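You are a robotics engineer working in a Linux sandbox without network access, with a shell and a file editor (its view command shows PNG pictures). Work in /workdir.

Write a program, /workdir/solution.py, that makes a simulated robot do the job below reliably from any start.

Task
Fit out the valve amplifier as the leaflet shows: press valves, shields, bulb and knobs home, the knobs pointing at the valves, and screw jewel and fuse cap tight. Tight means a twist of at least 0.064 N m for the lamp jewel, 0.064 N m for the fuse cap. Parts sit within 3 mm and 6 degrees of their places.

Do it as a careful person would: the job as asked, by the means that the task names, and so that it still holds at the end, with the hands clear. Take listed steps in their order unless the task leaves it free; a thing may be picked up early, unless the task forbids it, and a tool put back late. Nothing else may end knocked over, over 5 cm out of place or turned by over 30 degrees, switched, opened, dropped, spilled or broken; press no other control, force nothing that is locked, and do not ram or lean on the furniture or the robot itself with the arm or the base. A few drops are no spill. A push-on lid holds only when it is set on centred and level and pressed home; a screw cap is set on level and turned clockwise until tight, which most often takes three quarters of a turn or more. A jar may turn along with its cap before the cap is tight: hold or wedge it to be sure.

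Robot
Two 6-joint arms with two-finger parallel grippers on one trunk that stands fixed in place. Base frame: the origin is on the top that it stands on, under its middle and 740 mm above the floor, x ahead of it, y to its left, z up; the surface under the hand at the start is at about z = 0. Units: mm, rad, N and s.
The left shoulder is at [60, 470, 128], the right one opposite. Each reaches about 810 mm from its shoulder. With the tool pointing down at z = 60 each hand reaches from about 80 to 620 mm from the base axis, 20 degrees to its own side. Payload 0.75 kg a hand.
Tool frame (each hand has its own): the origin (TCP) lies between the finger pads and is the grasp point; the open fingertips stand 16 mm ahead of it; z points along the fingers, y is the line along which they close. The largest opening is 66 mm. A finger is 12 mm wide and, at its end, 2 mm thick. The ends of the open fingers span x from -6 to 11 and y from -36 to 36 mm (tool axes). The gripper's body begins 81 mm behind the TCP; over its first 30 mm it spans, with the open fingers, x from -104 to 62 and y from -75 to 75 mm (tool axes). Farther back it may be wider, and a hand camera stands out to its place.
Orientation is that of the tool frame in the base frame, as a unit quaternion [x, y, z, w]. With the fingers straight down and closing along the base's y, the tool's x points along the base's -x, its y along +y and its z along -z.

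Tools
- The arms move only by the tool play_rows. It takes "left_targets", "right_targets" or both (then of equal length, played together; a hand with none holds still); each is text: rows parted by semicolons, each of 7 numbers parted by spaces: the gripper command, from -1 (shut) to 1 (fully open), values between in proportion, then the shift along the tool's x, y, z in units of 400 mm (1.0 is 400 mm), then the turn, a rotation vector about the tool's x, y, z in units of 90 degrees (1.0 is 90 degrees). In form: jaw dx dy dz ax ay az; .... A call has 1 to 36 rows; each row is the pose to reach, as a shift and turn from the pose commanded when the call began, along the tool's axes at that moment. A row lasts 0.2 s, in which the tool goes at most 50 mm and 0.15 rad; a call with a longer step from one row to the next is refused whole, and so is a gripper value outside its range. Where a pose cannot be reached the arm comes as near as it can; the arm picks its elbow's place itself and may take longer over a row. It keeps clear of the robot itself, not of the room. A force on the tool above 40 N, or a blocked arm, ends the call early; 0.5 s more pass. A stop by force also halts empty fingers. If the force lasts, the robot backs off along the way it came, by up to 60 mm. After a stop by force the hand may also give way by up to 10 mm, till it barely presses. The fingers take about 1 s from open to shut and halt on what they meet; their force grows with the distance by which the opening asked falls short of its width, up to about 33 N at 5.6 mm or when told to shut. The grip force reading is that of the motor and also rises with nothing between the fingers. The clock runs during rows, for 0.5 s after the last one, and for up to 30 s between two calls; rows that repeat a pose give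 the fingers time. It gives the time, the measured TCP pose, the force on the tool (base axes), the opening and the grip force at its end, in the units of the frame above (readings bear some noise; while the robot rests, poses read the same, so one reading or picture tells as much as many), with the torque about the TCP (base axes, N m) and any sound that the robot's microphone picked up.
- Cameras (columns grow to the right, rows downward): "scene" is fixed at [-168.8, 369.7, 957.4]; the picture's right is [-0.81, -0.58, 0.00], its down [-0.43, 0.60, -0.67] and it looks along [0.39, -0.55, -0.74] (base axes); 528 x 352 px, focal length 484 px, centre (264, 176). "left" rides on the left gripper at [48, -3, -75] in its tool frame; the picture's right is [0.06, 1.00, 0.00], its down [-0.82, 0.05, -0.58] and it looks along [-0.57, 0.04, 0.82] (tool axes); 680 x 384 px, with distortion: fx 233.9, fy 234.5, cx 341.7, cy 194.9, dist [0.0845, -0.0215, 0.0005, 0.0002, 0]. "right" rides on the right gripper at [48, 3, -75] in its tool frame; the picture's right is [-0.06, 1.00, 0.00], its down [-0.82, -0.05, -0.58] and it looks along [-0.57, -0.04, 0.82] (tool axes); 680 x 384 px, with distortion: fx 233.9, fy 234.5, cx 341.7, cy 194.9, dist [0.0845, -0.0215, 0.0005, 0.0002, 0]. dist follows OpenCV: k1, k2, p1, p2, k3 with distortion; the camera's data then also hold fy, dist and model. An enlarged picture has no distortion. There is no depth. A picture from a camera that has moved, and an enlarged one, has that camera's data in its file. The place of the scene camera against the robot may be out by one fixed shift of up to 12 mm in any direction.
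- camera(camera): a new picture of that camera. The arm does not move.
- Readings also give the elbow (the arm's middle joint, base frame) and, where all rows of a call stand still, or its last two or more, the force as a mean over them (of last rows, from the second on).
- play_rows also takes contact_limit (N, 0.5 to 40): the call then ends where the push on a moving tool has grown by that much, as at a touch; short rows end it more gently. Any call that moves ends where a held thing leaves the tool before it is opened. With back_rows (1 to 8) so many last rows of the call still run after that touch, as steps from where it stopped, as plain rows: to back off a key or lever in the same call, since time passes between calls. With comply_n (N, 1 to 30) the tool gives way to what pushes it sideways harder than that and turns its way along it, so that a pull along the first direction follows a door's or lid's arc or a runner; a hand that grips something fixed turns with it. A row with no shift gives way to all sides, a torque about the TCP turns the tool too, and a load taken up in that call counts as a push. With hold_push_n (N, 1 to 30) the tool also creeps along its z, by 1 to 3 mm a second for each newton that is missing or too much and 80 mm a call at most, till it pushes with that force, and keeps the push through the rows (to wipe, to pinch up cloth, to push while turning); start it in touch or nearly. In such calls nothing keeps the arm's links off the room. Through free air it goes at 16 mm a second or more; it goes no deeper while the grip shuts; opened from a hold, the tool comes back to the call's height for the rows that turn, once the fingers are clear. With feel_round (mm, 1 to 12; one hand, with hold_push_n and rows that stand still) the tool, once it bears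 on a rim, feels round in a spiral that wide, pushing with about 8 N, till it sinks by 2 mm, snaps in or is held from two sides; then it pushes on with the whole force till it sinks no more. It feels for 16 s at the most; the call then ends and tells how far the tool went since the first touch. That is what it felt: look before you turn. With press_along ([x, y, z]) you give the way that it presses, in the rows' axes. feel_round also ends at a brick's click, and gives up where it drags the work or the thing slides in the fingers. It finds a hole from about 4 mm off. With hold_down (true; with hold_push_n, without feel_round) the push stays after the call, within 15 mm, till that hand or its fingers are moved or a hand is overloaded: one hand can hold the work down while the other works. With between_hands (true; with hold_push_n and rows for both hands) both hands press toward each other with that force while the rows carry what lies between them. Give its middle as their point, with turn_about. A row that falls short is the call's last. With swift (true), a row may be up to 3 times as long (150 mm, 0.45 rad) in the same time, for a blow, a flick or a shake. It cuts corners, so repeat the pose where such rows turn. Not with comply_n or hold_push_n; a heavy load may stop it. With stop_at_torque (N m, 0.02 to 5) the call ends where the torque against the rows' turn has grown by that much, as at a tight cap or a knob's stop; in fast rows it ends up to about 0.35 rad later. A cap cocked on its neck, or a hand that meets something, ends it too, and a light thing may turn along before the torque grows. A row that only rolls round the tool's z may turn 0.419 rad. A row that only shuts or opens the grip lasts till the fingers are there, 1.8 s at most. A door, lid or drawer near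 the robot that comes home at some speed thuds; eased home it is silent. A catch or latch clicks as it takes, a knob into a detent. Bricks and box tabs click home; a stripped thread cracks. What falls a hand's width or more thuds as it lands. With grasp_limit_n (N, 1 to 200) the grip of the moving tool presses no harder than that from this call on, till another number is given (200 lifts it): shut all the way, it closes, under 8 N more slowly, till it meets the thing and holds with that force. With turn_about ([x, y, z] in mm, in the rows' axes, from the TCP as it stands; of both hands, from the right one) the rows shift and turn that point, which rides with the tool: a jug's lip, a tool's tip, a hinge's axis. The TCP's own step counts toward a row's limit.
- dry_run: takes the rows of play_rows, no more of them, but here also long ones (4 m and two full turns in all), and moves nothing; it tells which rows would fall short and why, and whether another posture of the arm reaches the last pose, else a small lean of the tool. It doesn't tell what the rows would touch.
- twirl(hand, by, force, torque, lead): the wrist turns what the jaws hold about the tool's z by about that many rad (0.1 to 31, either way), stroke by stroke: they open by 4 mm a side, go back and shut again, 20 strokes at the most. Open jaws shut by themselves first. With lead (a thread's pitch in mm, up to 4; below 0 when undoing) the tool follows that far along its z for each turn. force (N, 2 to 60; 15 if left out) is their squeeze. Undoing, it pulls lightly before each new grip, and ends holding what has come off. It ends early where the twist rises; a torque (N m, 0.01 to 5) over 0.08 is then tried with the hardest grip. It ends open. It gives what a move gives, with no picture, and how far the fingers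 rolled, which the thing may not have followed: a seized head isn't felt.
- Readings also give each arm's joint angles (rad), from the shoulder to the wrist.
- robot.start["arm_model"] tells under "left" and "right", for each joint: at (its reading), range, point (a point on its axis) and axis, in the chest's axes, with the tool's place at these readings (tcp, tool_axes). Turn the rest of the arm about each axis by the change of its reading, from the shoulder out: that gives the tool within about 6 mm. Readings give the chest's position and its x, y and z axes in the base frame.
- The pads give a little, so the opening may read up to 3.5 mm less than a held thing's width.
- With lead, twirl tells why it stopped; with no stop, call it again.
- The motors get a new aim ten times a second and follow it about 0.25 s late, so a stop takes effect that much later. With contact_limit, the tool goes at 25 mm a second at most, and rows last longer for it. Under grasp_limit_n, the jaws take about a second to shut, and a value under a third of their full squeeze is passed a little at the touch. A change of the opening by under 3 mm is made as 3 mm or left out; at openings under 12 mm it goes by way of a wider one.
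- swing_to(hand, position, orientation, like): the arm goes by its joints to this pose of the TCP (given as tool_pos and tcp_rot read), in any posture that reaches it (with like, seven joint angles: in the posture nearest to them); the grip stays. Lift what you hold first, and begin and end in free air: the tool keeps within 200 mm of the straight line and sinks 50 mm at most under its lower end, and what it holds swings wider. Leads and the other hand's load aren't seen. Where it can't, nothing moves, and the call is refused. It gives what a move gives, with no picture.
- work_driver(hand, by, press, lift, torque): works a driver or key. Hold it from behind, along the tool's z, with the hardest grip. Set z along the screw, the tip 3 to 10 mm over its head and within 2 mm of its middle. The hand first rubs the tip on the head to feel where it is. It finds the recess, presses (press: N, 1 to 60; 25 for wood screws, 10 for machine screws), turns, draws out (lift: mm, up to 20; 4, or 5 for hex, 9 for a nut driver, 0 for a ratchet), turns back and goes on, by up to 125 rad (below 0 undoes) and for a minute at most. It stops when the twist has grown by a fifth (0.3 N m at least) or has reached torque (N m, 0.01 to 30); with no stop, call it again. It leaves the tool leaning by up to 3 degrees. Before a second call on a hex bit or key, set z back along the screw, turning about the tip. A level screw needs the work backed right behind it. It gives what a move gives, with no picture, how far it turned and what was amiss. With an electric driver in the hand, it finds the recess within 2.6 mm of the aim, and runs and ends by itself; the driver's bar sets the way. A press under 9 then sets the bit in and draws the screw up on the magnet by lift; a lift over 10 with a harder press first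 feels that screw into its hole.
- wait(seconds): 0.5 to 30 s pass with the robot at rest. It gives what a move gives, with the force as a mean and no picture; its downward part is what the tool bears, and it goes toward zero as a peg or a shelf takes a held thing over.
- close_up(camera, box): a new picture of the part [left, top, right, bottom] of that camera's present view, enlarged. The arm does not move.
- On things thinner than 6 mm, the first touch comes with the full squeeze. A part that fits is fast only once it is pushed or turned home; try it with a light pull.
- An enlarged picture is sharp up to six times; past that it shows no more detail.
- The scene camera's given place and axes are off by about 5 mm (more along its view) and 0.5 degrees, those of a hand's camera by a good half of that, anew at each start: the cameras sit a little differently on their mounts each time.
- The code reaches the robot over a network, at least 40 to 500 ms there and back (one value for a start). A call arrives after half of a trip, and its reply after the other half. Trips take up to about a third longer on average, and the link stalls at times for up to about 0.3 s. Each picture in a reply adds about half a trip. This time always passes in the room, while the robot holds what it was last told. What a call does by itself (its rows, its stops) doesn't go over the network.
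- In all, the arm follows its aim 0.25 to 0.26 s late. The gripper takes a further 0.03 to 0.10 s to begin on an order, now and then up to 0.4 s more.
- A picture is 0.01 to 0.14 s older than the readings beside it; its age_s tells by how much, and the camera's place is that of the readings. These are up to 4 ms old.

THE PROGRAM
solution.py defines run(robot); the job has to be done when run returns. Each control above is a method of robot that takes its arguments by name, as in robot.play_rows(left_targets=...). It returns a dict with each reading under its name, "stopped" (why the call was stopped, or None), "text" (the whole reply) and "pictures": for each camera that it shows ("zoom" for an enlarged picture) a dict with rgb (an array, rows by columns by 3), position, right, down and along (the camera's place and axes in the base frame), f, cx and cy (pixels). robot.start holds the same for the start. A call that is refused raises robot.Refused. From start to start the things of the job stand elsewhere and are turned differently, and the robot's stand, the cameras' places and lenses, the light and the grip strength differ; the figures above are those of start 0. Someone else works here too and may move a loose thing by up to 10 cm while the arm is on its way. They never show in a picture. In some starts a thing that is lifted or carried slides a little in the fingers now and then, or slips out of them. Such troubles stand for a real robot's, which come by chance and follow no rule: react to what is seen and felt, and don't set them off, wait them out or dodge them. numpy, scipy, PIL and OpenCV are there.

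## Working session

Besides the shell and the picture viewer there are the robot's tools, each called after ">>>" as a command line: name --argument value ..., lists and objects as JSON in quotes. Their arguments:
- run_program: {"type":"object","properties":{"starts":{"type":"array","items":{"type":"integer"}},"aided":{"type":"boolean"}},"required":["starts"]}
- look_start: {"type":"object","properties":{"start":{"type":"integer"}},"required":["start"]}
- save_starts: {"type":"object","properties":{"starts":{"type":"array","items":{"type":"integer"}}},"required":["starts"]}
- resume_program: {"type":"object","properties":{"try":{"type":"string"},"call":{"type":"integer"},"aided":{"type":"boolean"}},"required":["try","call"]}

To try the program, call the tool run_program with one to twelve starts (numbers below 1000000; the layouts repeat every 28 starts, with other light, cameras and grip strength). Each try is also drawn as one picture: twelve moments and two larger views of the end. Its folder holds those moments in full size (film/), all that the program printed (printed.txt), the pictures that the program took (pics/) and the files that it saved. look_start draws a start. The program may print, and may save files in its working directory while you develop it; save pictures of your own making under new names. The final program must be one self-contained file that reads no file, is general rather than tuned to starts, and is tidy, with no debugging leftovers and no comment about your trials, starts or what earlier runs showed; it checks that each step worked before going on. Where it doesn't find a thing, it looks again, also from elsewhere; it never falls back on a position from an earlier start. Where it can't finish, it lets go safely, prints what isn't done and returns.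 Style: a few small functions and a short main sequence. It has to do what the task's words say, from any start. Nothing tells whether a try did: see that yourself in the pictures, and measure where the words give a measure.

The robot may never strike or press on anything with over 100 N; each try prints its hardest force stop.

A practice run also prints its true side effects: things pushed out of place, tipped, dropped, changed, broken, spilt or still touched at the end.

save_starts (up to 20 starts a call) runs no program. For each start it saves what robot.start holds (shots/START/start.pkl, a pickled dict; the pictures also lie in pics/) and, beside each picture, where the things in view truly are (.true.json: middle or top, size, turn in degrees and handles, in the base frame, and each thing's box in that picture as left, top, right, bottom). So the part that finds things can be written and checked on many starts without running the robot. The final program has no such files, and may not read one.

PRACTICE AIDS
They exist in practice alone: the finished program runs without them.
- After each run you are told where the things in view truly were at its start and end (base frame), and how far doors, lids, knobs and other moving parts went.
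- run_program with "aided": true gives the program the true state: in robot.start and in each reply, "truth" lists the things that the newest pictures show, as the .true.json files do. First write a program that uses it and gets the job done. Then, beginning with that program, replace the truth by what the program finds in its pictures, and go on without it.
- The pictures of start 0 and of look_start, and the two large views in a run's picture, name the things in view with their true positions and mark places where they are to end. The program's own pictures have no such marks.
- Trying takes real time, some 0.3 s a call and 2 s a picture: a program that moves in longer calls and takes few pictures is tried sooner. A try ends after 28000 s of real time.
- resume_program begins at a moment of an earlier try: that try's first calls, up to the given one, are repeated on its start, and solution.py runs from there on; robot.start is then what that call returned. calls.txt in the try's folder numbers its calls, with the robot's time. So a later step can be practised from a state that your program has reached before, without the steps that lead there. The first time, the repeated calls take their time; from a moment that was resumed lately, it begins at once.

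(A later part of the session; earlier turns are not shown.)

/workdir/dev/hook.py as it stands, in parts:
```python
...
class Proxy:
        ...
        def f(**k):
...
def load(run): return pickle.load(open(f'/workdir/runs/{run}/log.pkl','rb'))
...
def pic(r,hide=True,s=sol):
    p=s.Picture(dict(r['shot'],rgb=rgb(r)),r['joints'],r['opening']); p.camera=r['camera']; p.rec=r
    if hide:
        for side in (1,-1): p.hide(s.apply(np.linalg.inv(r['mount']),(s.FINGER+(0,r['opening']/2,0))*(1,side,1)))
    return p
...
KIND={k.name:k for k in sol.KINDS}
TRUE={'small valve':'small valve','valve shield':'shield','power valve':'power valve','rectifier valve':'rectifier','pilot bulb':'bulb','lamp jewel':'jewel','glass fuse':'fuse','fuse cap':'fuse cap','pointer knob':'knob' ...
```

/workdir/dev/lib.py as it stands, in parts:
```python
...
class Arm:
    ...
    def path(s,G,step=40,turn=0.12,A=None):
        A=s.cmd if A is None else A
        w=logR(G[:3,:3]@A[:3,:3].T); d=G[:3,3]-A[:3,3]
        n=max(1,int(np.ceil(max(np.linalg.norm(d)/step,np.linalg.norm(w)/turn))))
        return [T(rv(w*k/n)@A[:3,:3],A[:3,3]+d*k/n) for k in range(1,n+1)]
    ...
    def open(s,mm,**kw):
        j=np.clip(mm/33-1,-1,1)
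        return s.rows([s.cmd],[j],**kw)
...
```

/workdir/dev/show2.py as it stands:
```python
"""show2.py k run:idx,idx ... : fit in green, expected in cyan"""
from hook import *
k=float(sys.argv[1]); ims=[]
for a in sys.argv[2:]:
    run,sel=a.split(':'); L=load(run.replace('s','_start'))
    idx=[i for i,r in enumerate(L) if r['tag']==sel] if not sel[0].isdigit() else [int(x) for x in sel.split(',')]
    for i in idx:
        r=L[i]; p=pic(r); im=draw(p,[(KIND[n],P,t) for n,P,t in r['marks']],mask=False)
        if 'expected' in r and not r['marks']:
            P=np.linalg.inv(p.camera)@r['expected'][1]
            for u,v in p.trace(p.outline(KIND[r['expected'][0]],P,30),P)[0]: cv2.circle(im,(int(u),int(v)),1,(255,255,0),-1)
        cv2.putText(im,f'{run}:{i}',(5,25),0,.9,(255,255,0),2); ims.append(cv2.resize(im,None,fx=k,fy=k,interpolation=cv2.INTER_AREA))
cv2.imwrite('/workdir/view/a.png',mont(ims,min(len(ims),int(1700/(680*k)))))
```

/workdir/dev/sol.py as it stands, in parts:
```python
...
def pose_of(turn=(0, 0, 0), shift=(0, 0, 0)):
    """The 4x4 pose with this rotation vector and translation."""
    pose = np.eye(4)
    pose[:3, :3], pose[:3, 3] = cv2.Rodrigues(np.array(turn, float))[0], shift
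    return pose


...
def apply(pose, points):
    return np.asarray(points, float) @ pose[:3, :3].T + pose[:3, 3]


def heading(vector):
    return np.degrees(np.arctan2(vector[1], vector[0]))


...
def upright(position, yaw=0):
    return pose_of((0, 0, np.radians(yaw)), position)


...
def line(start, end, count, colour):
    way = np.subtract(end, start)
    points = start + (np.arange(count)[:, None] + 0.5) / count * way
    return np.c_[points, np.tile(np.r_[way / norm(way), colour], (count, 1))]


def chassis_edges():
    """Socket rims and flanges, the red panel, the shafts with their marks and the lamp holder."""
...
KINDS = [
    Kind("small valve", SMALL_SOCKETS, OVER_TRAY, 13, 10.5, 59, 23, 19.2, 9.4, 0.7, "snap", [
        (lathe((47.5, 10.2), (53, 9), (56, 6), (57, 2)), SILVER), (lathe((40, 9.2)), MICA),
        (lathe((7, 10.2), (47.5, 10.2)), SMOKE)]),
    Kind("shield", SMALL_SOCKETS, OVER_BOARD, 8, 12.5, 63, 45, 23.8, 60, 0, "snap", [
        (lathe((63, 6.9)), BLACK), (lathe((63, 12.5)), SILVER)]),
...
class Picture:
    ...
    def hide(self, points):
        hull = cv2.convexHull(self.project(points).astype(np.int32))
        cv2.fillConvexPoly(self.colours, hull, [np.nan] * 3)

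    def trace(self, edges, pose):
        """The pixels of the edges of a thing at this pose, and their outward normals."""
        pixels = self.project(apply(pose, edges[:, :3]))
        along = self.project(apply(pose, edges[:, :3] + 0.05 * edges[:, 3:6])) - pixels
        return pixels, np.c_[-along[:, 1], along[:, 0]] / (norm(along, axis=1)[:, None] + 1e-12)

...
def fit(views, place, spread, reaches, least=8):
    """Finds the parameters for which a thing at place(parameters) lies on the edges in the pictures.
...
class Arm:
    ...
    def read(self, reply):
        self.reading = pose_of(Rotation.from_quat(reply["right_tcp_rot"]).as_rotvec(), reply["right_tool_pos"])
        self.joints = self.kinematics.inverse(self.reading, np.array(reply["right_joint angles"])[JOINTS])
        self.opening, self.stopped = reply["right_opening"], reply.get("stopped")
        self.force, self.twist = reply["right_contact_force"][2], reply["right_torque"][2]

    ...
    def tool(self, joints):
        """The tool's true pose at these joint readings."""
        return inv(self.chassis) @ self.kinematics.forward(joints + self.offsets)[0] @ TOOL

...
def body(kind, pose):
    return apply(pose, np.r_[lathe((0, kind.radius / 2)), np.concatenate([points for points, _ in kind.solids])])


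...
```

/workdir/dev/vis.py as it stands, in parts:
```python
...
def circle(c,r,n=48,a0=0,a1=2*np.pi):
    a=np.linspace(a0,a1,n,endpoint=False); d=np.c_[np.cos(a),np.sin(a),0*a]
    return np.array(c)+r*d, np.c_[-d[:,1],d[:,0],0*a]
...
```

View /workdir/view/a.png

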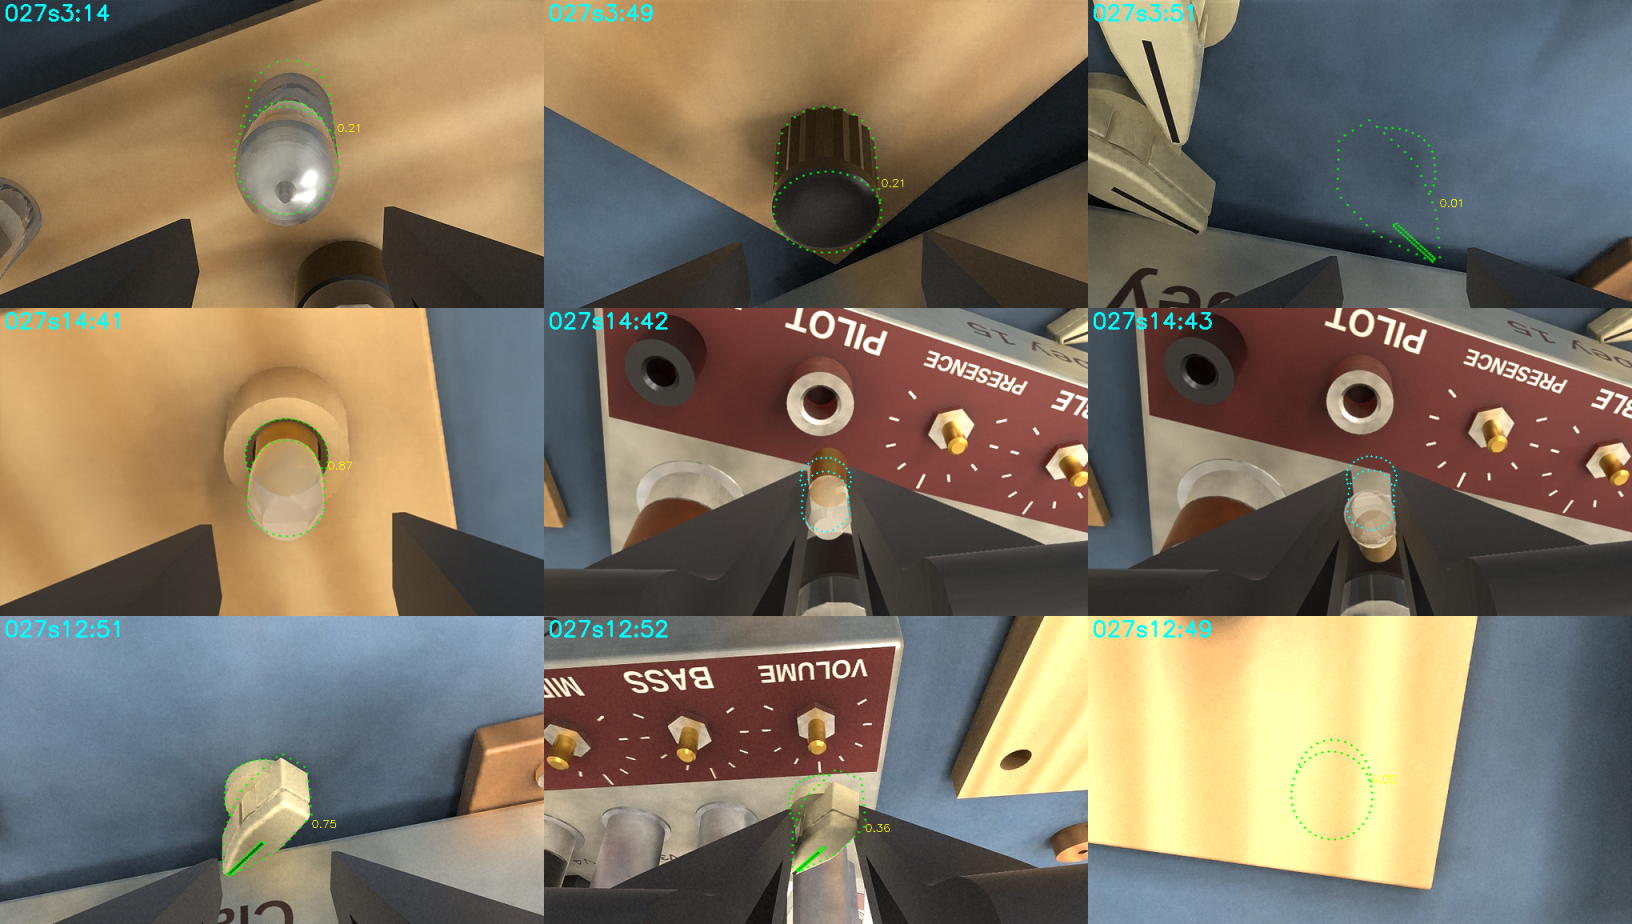

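```bash
cd /workdir/dev; cat > t_h.py <<'E'
from hook import *
from sol import *
import re,glob
W=upright((378,-210,51.5)); D={}
for d in sorted(sum([glob.glob('/workdir/runs/'+a+'*') for a in sys.argv[1:]],[])):
    run=os.path.basename(d); L=load(run); rect=[]
    for i,r in enumerate(L):
        for t in r['truth'] or []:
            if t['name']=='rectifier valve' and t['centre'][1]<-300 and (not rect or rect[-1][1:]!=(t['centre'],t['tilt'])): rect.append((i,t['centre'],t['tilt']))
        if r['tag']!='hover' or 'expected' not in r: continue
        n,P=r['expected']; k=KIND[n]; tool=r['camera']@inv(r['mount']); c=apply(P,(0,0,k.height/2))
        t=min([t for t in r['truth'] if TRUE.get(t['name'])==n],key=lambda t:norm(apply(inv(W),t['centre'])-c),default=None)
        if t is None: continue
        tc=apply(inv(W),t['centre']); R=upright((0,0,0),heading(tool[:3,1])-90)[:3,:3].T; e=R@(tc-c)
        if norm(e)<30: D.setdefault(n,[]).append('%.1f,%.1f,%.1f'%tuple(e)+('/%d'%t['tilt'] if t['tilt']>1 else ''))
    print(run,rect)
for n in D: print(n,' '.join(D[n]))
E
python t_h.py 027
cat > t_load.py <<'E'
import sys,re,glob,numpy as np,cv2
D={}
for d in sorted(sum([glob.glob('/workdir/runs/'+a+'*') for a in sys.argv[1:]],[])):
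    for blk in re.split(r'^== ',open(d+'/trace.txt').read(),flags=re.M)[1:]:
        n=blk.split('\n')[1].split(' (')[0]
        P=np.array(re.findall(r'press z (\S+).*push \d+ F \[\s*\S+\s+\S+\s+(\S+)\]',blk),float)
        if len(P): D.setdefault(n,[]).append((P[:18],'snap' in blk))
im=np.full((900,1500,3),255,np.uint8)
for j,(n,C) in enumerate(D.items()):
    x0,y0=j%3*500+10,j//3*300+280; f=lambda z,F:(int(x0+(22-z)*16),int(y0-F*8))
    for z in range(-8,23,2): cv2.line(im,f(z,0),f(z,32),(220,220,220)); cv2.putText(im,str(z),(f(z,0)[0]-6,y0+14),0,.35,(0,0,0))
    for F in range(0,31,5): cv2.line(im,f(22,F),f(-8,F),(200,200,200))
    cv2.putText(im,n,f(22,30),0,.6,(0,0,0))
    for P,ok in C:
        P=P[(P[:,0]<22)&(P[:,0]>-8)]
        for a,b in zip(P,P[1:]): cv2.line(im,f(*a),f(*b),(0,140,0) if ok else (0,0,255),1,cv2.LINE_AA); cv2.circle(im,f(*b),2,(0,0,0),-1)
cv2.imwrite('/workdir/view/a.png',im)
E
python t_load.py 027
```

```text
027_start1 [(39, [379.0, -333.0, 140.0], 1), (40, [378.0, -334.0, 102.0], 1)]
027_start12 [(39, [377.0, -334.0, 140.0], 1), (40, [377.0, -334.0, 102.0], 1)]
027_start14 [(39, [377.0, -335.0, 140.0], 1), (40, [377.0, -334.0, 102.0], 1)]
027_start17 [(39, [375.0, -332.0, 141.0], 1), (40, [376.0, -335.0, 103.0], 3)]
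027_start3 [(38, [378.0, -333.0, 142.0], 1), (39, [378.0, -334.0, 102.0], 0)]
027_start7 [(39, [377.0, -336.0, 142.0], 1), (40, [376.0, -335.0, 103.0], 2)]
small valve 1.6,-1.2,0.0 0.5,-0.8,0.8 1.3,-0.2,3.6 0.5,1.1,-0.2 0.3,0.4,0.6 0.6,1.0,1.2 -0.3,-0.6,1.4 0.6,0.1,2.3 -0.3,0.3,0.0 0.5,0.5,1.3 0.3,0.4,2.0 0.3,0.4,-0.0 -0.8,1.0,1.3 0.4,1.4,-0.1 -0.3,-0.6,-0.1 1.0,-0.2,0.9 -0.1,-0.2,0.2
shield 0.9,-0.6,-0.1 0.0,-1.0,-0.8 -0.3,-1.4,-1.4 2.0,0.5,-2.6 2.0,1.3,-2.6 2.1,0.7,-3.8 0.4,-0.7,-1.0 0.5,-0.6,-0.9 0.6,-0.1,-1.6 1.6,-0.1,-0.8 1.2,-1.3,0.5 1.8,0.2,-0.1 0.3,1.7,-1.2 0.7,1.0,-1.8 0.7,1.3,-2.8 0.3,-0.0,-0.2 -0.9,-0.4,-1.6 0.0,-0.4,-0.7
power valve 0.3,-0.7,-0.9 1.5,-0.9,-1.0 -0.4,1.2,-0.4 0.1,1.2,-0.9 0.0,-0.5,-1.0 -0.4,0.5,1.6 -0.3,0.3,-1.0 0.2,0.7,-0.9 -0.0,1.6,0.2 -0.4,1.4,-0.5 0.1,-0.0,-1.1 0.6,-0.2,-0.1
rectifier 1.5,-0.4,0.2 -0.5,1.4,-0.2 -2.4,-0.4,-0.2 -2.4,1.0,0.7 0.1,1.4,0.8 -1.9,0.1,1.4
bulb 1.6,-0.5,-1.7 1.7,1.2,-1.1 3.2,0.2,-1.1 1.4,0.5,-0.9 1.5,0.7,-0.3 1.1,-0.2,-1.3
jewel -0.2,-0.8,0.3 -0.0,1.4,2.0 -0.6,-0.1,1.4 0.3,0.6,0.6 0.7,0.9,0.5 -0.9,-0.1,-0.3
fuse -0.1,-0.1,0.1 0.2,0.9,-0.4 -0.5,-0.1,0.8 -0.6,0.4,-0.1 -0.7,0.9,-0.7 -1.1,-0.6,-0.0
fuse cap 0.3,-0.0,0.3 0.2,0.3,-0.5/2 1.0,0.8,-0.9 1.4,-0.4,-1.4
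knob 4.2,-0.9,0.2 3.5,-0.1,-0.1 4.2,-0.8,-0.4 3.5,-0.0,-1.2 3.5,-1.2,-1.0/5 3.8,1.2,-0.2 1.4,0.8,-1.7/3 3.7,0.8,-1.4 1.6,-1.5,-0.2/4 4.2,0.1,-0.1 3.6,0.6,0.1 3.4,0.9,-1.5 2.9,1.4,-0.7 3.3,1.2,-0.0 4.1,1.4,0.1 1.1,2.5,-0.5 2.1,-2.5,0.2/5 3.5,-0.4,-1.3/4 3.4,-0.4,-0.4 4.1,-0.6,-1.7/4
```

View /workdir/view/a.png

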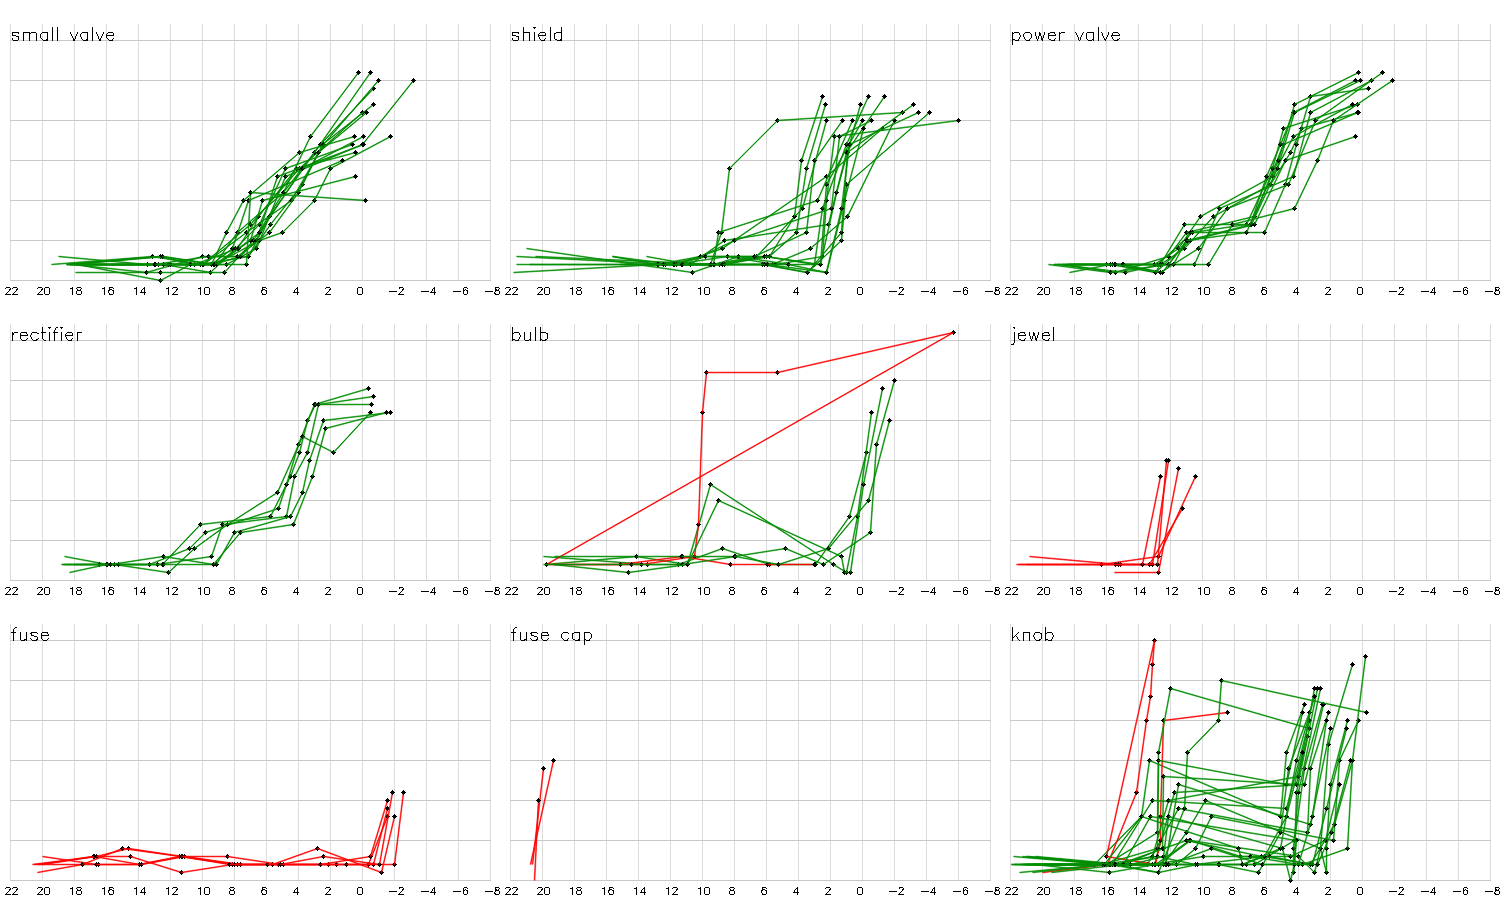

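```bash
cd /workdir/dev; cat > t_h3.py <<'E'
from hook import *
from sol import *
import re,glob
W=upright((378,-210,51.5)); E=chassis_edges()
for d in sorted(sum([glob.glob('/workdir/runs/'+a+'*') for a in sys.argv[1:]],[])):
    run=os.path.basename(d); L=load(run); out=run[4:]; fitted=[]; order=[(k,p) for k in KINDS for p in k.places]
    for i,r in enumerate(L):
        if r['tag']!='hover' or 'expected' not in r: continue
        n,P=r['expected']; k=KIND[n]; tool=r['camera']@inv(r['mount']); c=apply(P,(0,0,k.height/2))
        j=min(range(18),key=lambda j:norm(P[:2,3]-order[j][1])+100*(order[j][0] is not k))
        if j not in (1,4,6,8,9,11): continue
        t=min([t for t in r['truth'] if TRUE.get(t['name'])==n],key=lambda t:norm(apply(inv(W),t['centre'])-c),default=None)
        if t is None: continue
        tc=apply(inv(W),t['centre']); R=upright((0,0,0),heading(tool[:3,1])-90)[:3,:3].T; e=R@(tc-c)
        p=pic(r); C=inv(p.camera)
        for o in [(q,upright((*pl,q.home))) for q,pl in order[:j]]+[(k,P)]: p.hide(apply(C,body(*o)))
        piv=pose_of(shift=c)
        v,cov,ag=fit([(p,lambda _:E)],lambda v:C@piv@pose_of(v[3:],v[:3])@inv(piv),(3,3,2,.006,.006,.006),(10,8,5,3,2,1.5))
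        out+=' | %s %.1f,%.1f,%.1f ch %.1f,%.1f,%.1f(%d)'%(n[:2],*e,*(-R@v[:3]),ag)
    print(out)
E
python t_h3.py 027;  python show2.py .8 027s12:18,27,39 027s17:39,42,54 027s1:15,42,54
```

```text
start1 | sm 0.5,-0.8,0.8 ch -0.2,-0.2,-0.0(131) | sh 0.0,-1.0,-0.8 ch 0.2,-0.3,-0.3(118) | po 0.3,-0.7,-0.9 ch 0.2,-0.0,0.1(213) | re 1.5,-0.4,0.2 ch 0.2,0.3,-0.2(189) | bu 1.6,-0.5,-1.7 ch 0.1,0.1,-0.4(108) | fu -0.1,-0.1,0.1 ch 0.2,0.4,-0.4(91)
start12 | sm 0.3,0.4,0.6 ch -0.4,-0.0,-0.3(142) | sh 2.0,1.3,-2.6 ch 0.1,-0.0,-0.3(132) | po -0.4,1.2,-0.4 ch -0.2,0.3,0.1(257) | re -0.5,1.4,-0.2 ch 0.2,0.4,-0.5(211) | bu 1.7,1.2,-1.1 ch 0.3,0.3,-0.4(125) | fu 0.2,0.9,-0.4 ch 0.2,0.4,-0.6(85)
start14 | sm 0.6,0.1,2.3 ch -0.2,-0.2,-0.1(155) | sh 0.5,-0.6,-0.9 ch 0.1,-0.2,-0.1(110) | po 0.0,-0.5,-1.0 ch -0.1,-0.1,-0.3(258) | re -2.4,-0.4,-0.2 ch 0.0,0.0,-0.5(201) | bu 3.2,0.2,-1.1 ch 0.3,-0.1,-0.0(130) | fu -0.5,-0.1,0.8 ch -0.2,0.1,-0.3(77)
start17 | sm 0.3,0.4,2.0 ch 0.2,0.2,0.2(128) | sh 1.2,-1.3,0.5 ch 0.1,0.1,-0.2(109) | po -0.3,0.3,-1.0 ch 0.2,-0.0,-0.1(224) | re -2.4,1.0,0.7 ch 0.1,0.3,0.2(63) | bu 1.4,0.5,-0.9 ch 0.6,0.4,-0.8(134) | fu -0.6,0.4,-0.1 ch 0.6,0.5,-1.0(83)
start3 | sm -0.8,1.0,1.3 ch -0.0,0.5,-0.0(165) | sh 0.7,1.0,-1.8 ch -0.0,0.6,-0.6(117) | po -0.0,1.6,0.2 ch 0.3,0.3,0.1(219) | re 0.1,1.4,0.8 ch 0.7,0.4,0.2(195) | bu 1.5,0.7,-0.3 ch 0.5,-0.4,-0.4(134) | fu -0.7,0.9,-0.7 ch 0.7,0.0,-0.5(117)
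start7 | sm 1.0,-0.2,0.9 ch 0.3,0.0,-0.1(148) | sh -0.9,-0.4,-1.6 ch 0.2,-0.1,-0.3(109) | po 0.1,-0.0,-1.1 ch -0.1,0.1,-0.0(232) | re -1.9,0.1,1.4 ch 0.2,0.3,0.2(198) | bu 1.1,-0.2,-1.3 ch 0.1,0.1,-0.5(131) | fu -1.1,-0.6,-0.0 ch 0.4,0.6,-0.2(75)
```

View /workdir/view/a.png

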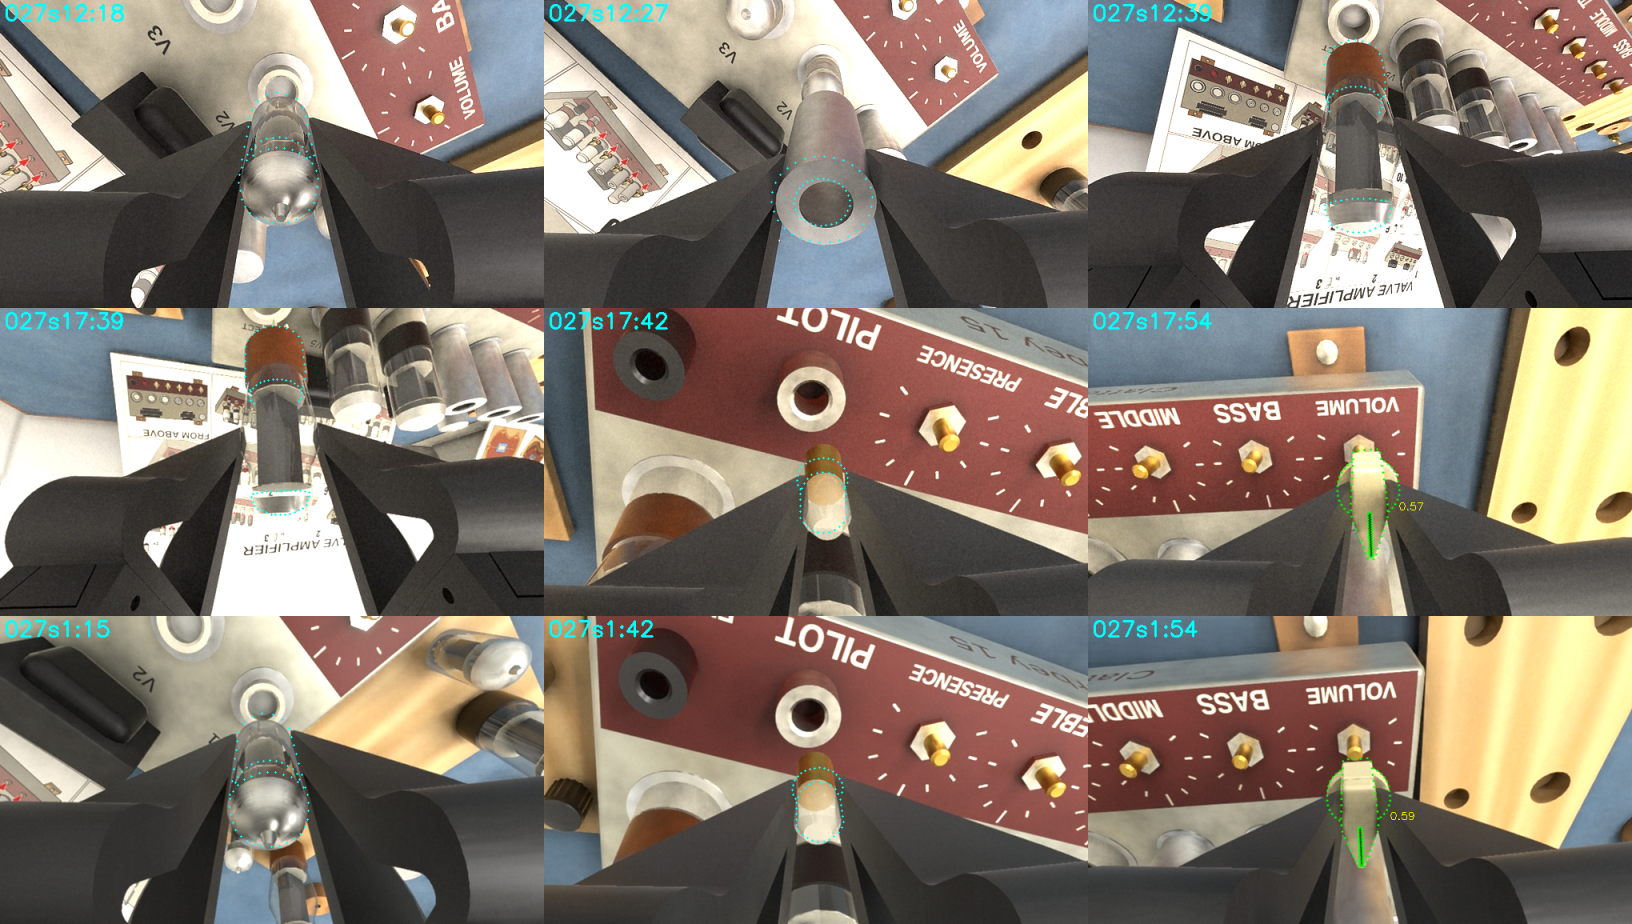

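```bash
cd /workdir && ls && ls dev src runs 2>/dev/null | head -120 && cat src/a_base.py src/b_models.py
```

```text
dev
pics
runs
shots
solution.py
src
start0
view
dev:
__pycache__
ba0.pkl
ba0.py
ba1.py
ba2.pkl
ba2.py
ba3.py
bench.pkl
build.py
cal.py
err0.pkl
err0.py
err1.py
err2.py
err3.py
exp.py
fing.pkl
fing.py
fing2.py
fr.py
geo.py
geo2.py
gt.pkl
hook.py
lib.py
man.py
mk_bench.py
montage.py
per.py
plot.py
sh.py
show.py
show2.py
showlog.py
sol.py
stiff.py
summ.py
t_box.py
t_col.py
t_find.py
t_fp.py
t_h.py
t_h2.py
t_h3.py
t_load.py
t_marg.py
t_plan.py
t_plan2.py
t_reach.py
t_survey.py
t_v.py
tracing.py
vis.py

runs:
002_start1
003_start0
004_start0
005_start0
005_start1
005_start10
005_start11
005_start2
005_start3
005_start4
005_start5
005_start6
005_start7
005_start8
005_start9
006_start0
006_start3
006_start4
006_start9
007_start0
007_start9
008_start0
009_start0
010_start0
011_start0
012_start0
013_start0
014_start0
015_start0
016_start0
017_start0
018_start0
019_start0
020_start0
021_start0
022_start0
023_start0
024_start1
024_start12
024_start13
024_start14
024_start17
024_start2
024_start3
024_start5
024_start7
024_start9
025_start0
026_start0
027_start1
027_start12
027_start14
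027_start17
027_start3
027_start7

src:
a_base.py
b_models.py
c_vision.py
d_arm.py
e_cal.py
f_plan.py
g_take.py
"""Fits out the valve amplifier with the right arm and its hand camera.

Lengths are in mm. Places are given in the chassis frame: its origin lies on the chassis top in the
row of sockets, x runs from the front panel to the valves, y along the row and z up. A stance is
(x, y, z, yaw, pitch): where the working point of the hand is, and how the hand is turned and leans
outward, in degrees.
"""
from dataclasses import dataclass

import cv2
import numpy as np
from numpy.linalg import inv, norm
from scipy.optimize import least_squares
from scipy.spatial.transform import Rotation


class Trouble(Exception):
    """A step that could not be done."""


# ---------------------------------------------------------------- geometry

def pose_of(turn=(0, 0, 0), shift=(0, 0, 0)):
    """The 4x4 pose with this rotation vector and translation."""
    pose = np.eye(4)
    pose[:3, :3], pose[:3, 3] = cv2.Rodrigues(np.array(turn, float))[0], shift
    return pose


def pose_from_axes(axes, position):
    return pose_of(Rotation.from_matrix(np.transpose(axes)).as_rotvec(), position)


def turn_of(pose):
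    return Rotation.from_matrix(pose[:3, :3]).as_rotvec()


def apply(pose, points):
    return np.asarray(points, float) @ pose[:3, :3].T + pose[:3, 3]


def heading(vector):
    return np.degrees(np.arctan2(vector[1], vector[0]))


def wrap(degrees):
    return (degrees + 180) % 360 - 180


def upright(position, yaw=0):
    return pose_of((0, 0, np.radians(yaw)), position)


def tool_pose(stance, tip):
    """The pose of the tool whose point tip is at the stance."""
    lean = pose_of((0, np.radians(180 - stance[4]), 0))
    return upright(stance[:3], stance[3]) @ lean @ pose_of(shift=-np.asarray(tip))


def stance_of(tool, tip):
    return np.r_[apply(tool, tip), heading(tool[:3, 1]) - 90, np.degrees(np.arctan2(-tool[2, 0], -tool[2, 2]))]


def raised(stance, height):
    return stance + np.array([0, 0, height, 0, 0])


# ---------------------------------------------------------------- what things look like
# An edge list has one row for each point: place, tangent (the inside lies to its left) and the
# weights on red, green and blue by which the inside exceeds the outside.

LIGHT, DARK = np.full(3, 1 / 3), np.full(3, -1 / 3)
REDDER, YELLOWER, BLUER = (0.6, -1, 0), (0.5, 0.7, -1), (-1.5, -1.5, 3)
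SILVER, MICA, GLASS, SMOKE = (170, 165, 155), (110, 103, 93), (170, 158, 140), (112, 98, 80)
SLATE, BLACK = (54, 52, 50), (46, 38, 29)
RUBY, BROWN, BRASS, CREAM = (173, 46, 44), (80, 47, 24), (140, 95, 25), (200, 188, 148)

TABLE = -51.5
SMALL_SOCKETS = [(0, 126), (0, 80), (0, 34)]
LARGE_SOCKETS = [(0, -18), (0, -70), (0, -124)]
SHAFTS = [(-56.1, y) for y in (128, 84, 40, -4, -48)]
PILOT, FUSE_HOLDER = (-56.1, -91), (-56.1, -133)


def arc(centre, radius, count, colour, first=0, last=360):
    angles = np.radians(np.linspace(first, last, count, endpoint=False))
    cos, sin, flat = np.cos(angles), np.sin(angles), np.zeros(count)
    return np.c_[centre + radius * np.c_[cos, sin, flat], -sin, cos, flat, np.tile(colour, (count, 1))]


def line(start, end, count, colour):
    way = np.subtract(end, start)
    points = start + (np.arange(count)[:, None] + 0.5) / count * way
    return np.c_[points, np.tile(np.r_[way / norm(way), colour], (count, 1))]


def chassis_edges():
    """Socket rims and flanges, the red panel, the shafts with their marks and the lamp holder."""
    edges = [arc((*PILOT, 11), 9.6, 24, LIGHT)]
    for sockets, height, rim, flange in ((SMALL_SOCKETS, 9.4, 10.65, 15.6), (LARGE_SOCKETS, 15.4, 16.05, 20.15)):
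        for socket in sockets:
            edges += [arc((*socket, height), rim, 40, LIGHT), arc((*socket, 0.8), flange, 16, BLUER, 90, 270)]
    panel = [(-29.1, -151.7, 0), (-29.1, 151.7, 0), (-78.8, 151.7, 0), (-78.8, -151.7, 0)]
    edges += [line(panel[k - 1], panel[k], (20, 100)[k % 2], REDDER) for k in range(4)]
    for x, y in SHAFTS:
        edges += [arc((x, y, 12.5), 3, 8, YELLOWER, -90, 90),
                  line((-36, y + 0.4, 0), (-31, y + 0.4, 0), 5, DARK),
                  line((-31, y - 0.4, 0), (-36, y - 0.4, 0), 5, DARK)]
    return np.concatenate(edges)


def finger_edges(opening):
    """The outer side, the end and the inner side of both fingers, in the tool frame."""
    sides = [((16.12, 19.6, -23.77), (8.52, 4.4, 12.52), 24), ((7.79, -0.09, 16), (0.6, -0.14, 16), 4),
             ((-2.43, 0.1, 12.71), (-22.04, 5.67, -39.89), 30)]
    finger = np.concatenate([line(*side, DARK) for side in sides])
    finger[:, 1] += opening / 2
    return np.r_[finger, finger * (1, -1, 1, -1, 1, -1, 1, 1, 1)]


def lathe(*profile):
    """The points of a convex round solid, from (height, radius) pairs."""
    return np.concatenate([arc((0, 0, z), radius, 36, LIGHT)[:, :3] for z, radius in profile])


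def prism(half_plan, *heights):
    """The points of a convex solid that is mirrored about its x axis."""
    return np.array([(x, side * y, z) for x, y in half_plan for side in (1, -1) for z in heights], float)


@dataclass(eq=False)
class Kind:
    """A kind of part. Its own frame has the origin in the middle of its foot."""
    name: str
    places: list     # where on the chassis the parts go
    lookout: tuple   # the stance from which its stock is seen
    foot: float      # height of the foot over the table while it is in stock
    radius: float
    height: float
    grasp: float     # height of the pads' middle over the foot
    width: float     # the opening that a good grip reads
    entry: float     # height of the foot when it first meets its place
    home: float      # height of the foot when it is home
    fixing: str      # "snap", "drop" or "screw"
    solids: list     # (points, colour) from the top down; one with no colour only hides the rest
    pointed: bool = False

    @property
    def gape(self):
        """How far the fingers open to take it."""
        return self.width + (17 if self.pointed else 13)

    @property
    def pitch(self):
        """The lean of the hand that suits it best."""
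        return 20 if self.fixing == "screw" else 0


OVER_TRAY, OVER_BOARD, OVER_KNOBS = (-70, 105, 210, 90, 25), (5, -135, 250, -90, 18), (-205, -5, 240, 0, 5)

KINDS = [
    Kind("small valve", SMALL_SOCKETS, OVER_TRAY, 13, 10.5, 59, 23, 19.2, 9.4, 0.7, "snap", [
        (lathe((47.5, 10.2), (53, 9), (56, 6), (57, 2)), SILVER), (lathe((40, 9.2)), MICA),
        (lathe((7, 10.2), (47.5, 10.2)), SMOKE)]),
    Kind("shield", SMALL_SOCKETS, OVER_BOARD, 8, 12.5, 63, 45, 23.8, 60, 0, "snap", [
        (lathe((63, 6.9)), BLACK), (lathe((63, 12.5)), SILVER)]),
    Kind("power valve", LARGE_SOCKETS[:2], OVER_TRAY, 6, 16, 86, 48, 27.6, 15.4, 0, "snap", [
        (lathe((75, 14.5), (81.5, 12.6), (86, 4)), SILVER), (lathe((43, 11), (70, 13.6)), None),
        (lathe((41.5, 13.6)), MICA), (lathe((14, 16), (32, 16)), BLACK)]),
    Kind("rectifier", LARGE_SOCKETS[2:], OVER_TRAY, 6, 18.5, 101, 60, 35.4, 15.4, 0, "snap", [
        (lathe((92, 13.5), (98, 11.2), (101, 4)), SILVER), (lathe((43, 11), (86, 13)), None),
        (lathe((41.5, 13.6)), MICA), (lathe((14, 16), (32, 16)), BROWN)]),
    Kind("bulb", [PILOT], OVER_BOARD, 8, 5, 27, 20, 8.7, 11, -1.5, "snap", [
        (lathe((15.5, 4.5), (17.5, 5), (24, 5), (27, 2.9)), GLASS), (lathe((12, 5.8)), BROWN)]),
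    Kind("jewel", [PILOT], OVER_BOARD, 8, 10.3, 24, 13, 19.8, 12.7, 9.5, "screw", [
        (lathe((17, 9), (19, 9), (23, 5.2), (24, 1)), RUBY)]),
    Kind("fuse", [FUSE_HOLDER], OVER_BOARD, 8, 3.1, 32, 26, 5.1, 17, -1.8, "drop", [
        (lathe((31.4, 3.1), (32, 2.5)), SILVER), (lathe((14, 2.9), (31.4, 3.1)), GLASS)]),
    Kind("fuse cap", [FUSE_HOLDER], OVER_BOARD, 8, 9.5, 18, 12, 17.7, 30, 14, "screw", [
        (lathe((18, 9.5)), SLATE), (lathe((0, 9.3), (18, 9.5)), BLACK)]),
    Kind("knob", SHAFTS, OVER_KNOBS, 0, 19, 16, 10.5, 10.3, 12.5, 3.4, "snap", [
        (prism([(1, 0.5), (17.4, 0.5)], 16), BLACK),
        (prism([(-12.7, 4), (-1, 5.4), (3, 5.3), (18.7, 1.1)], 1, 15.5), CREAM),
        (lathe((0, 10), (4.2, 10)), CREAM)], pointed=True),
]
```

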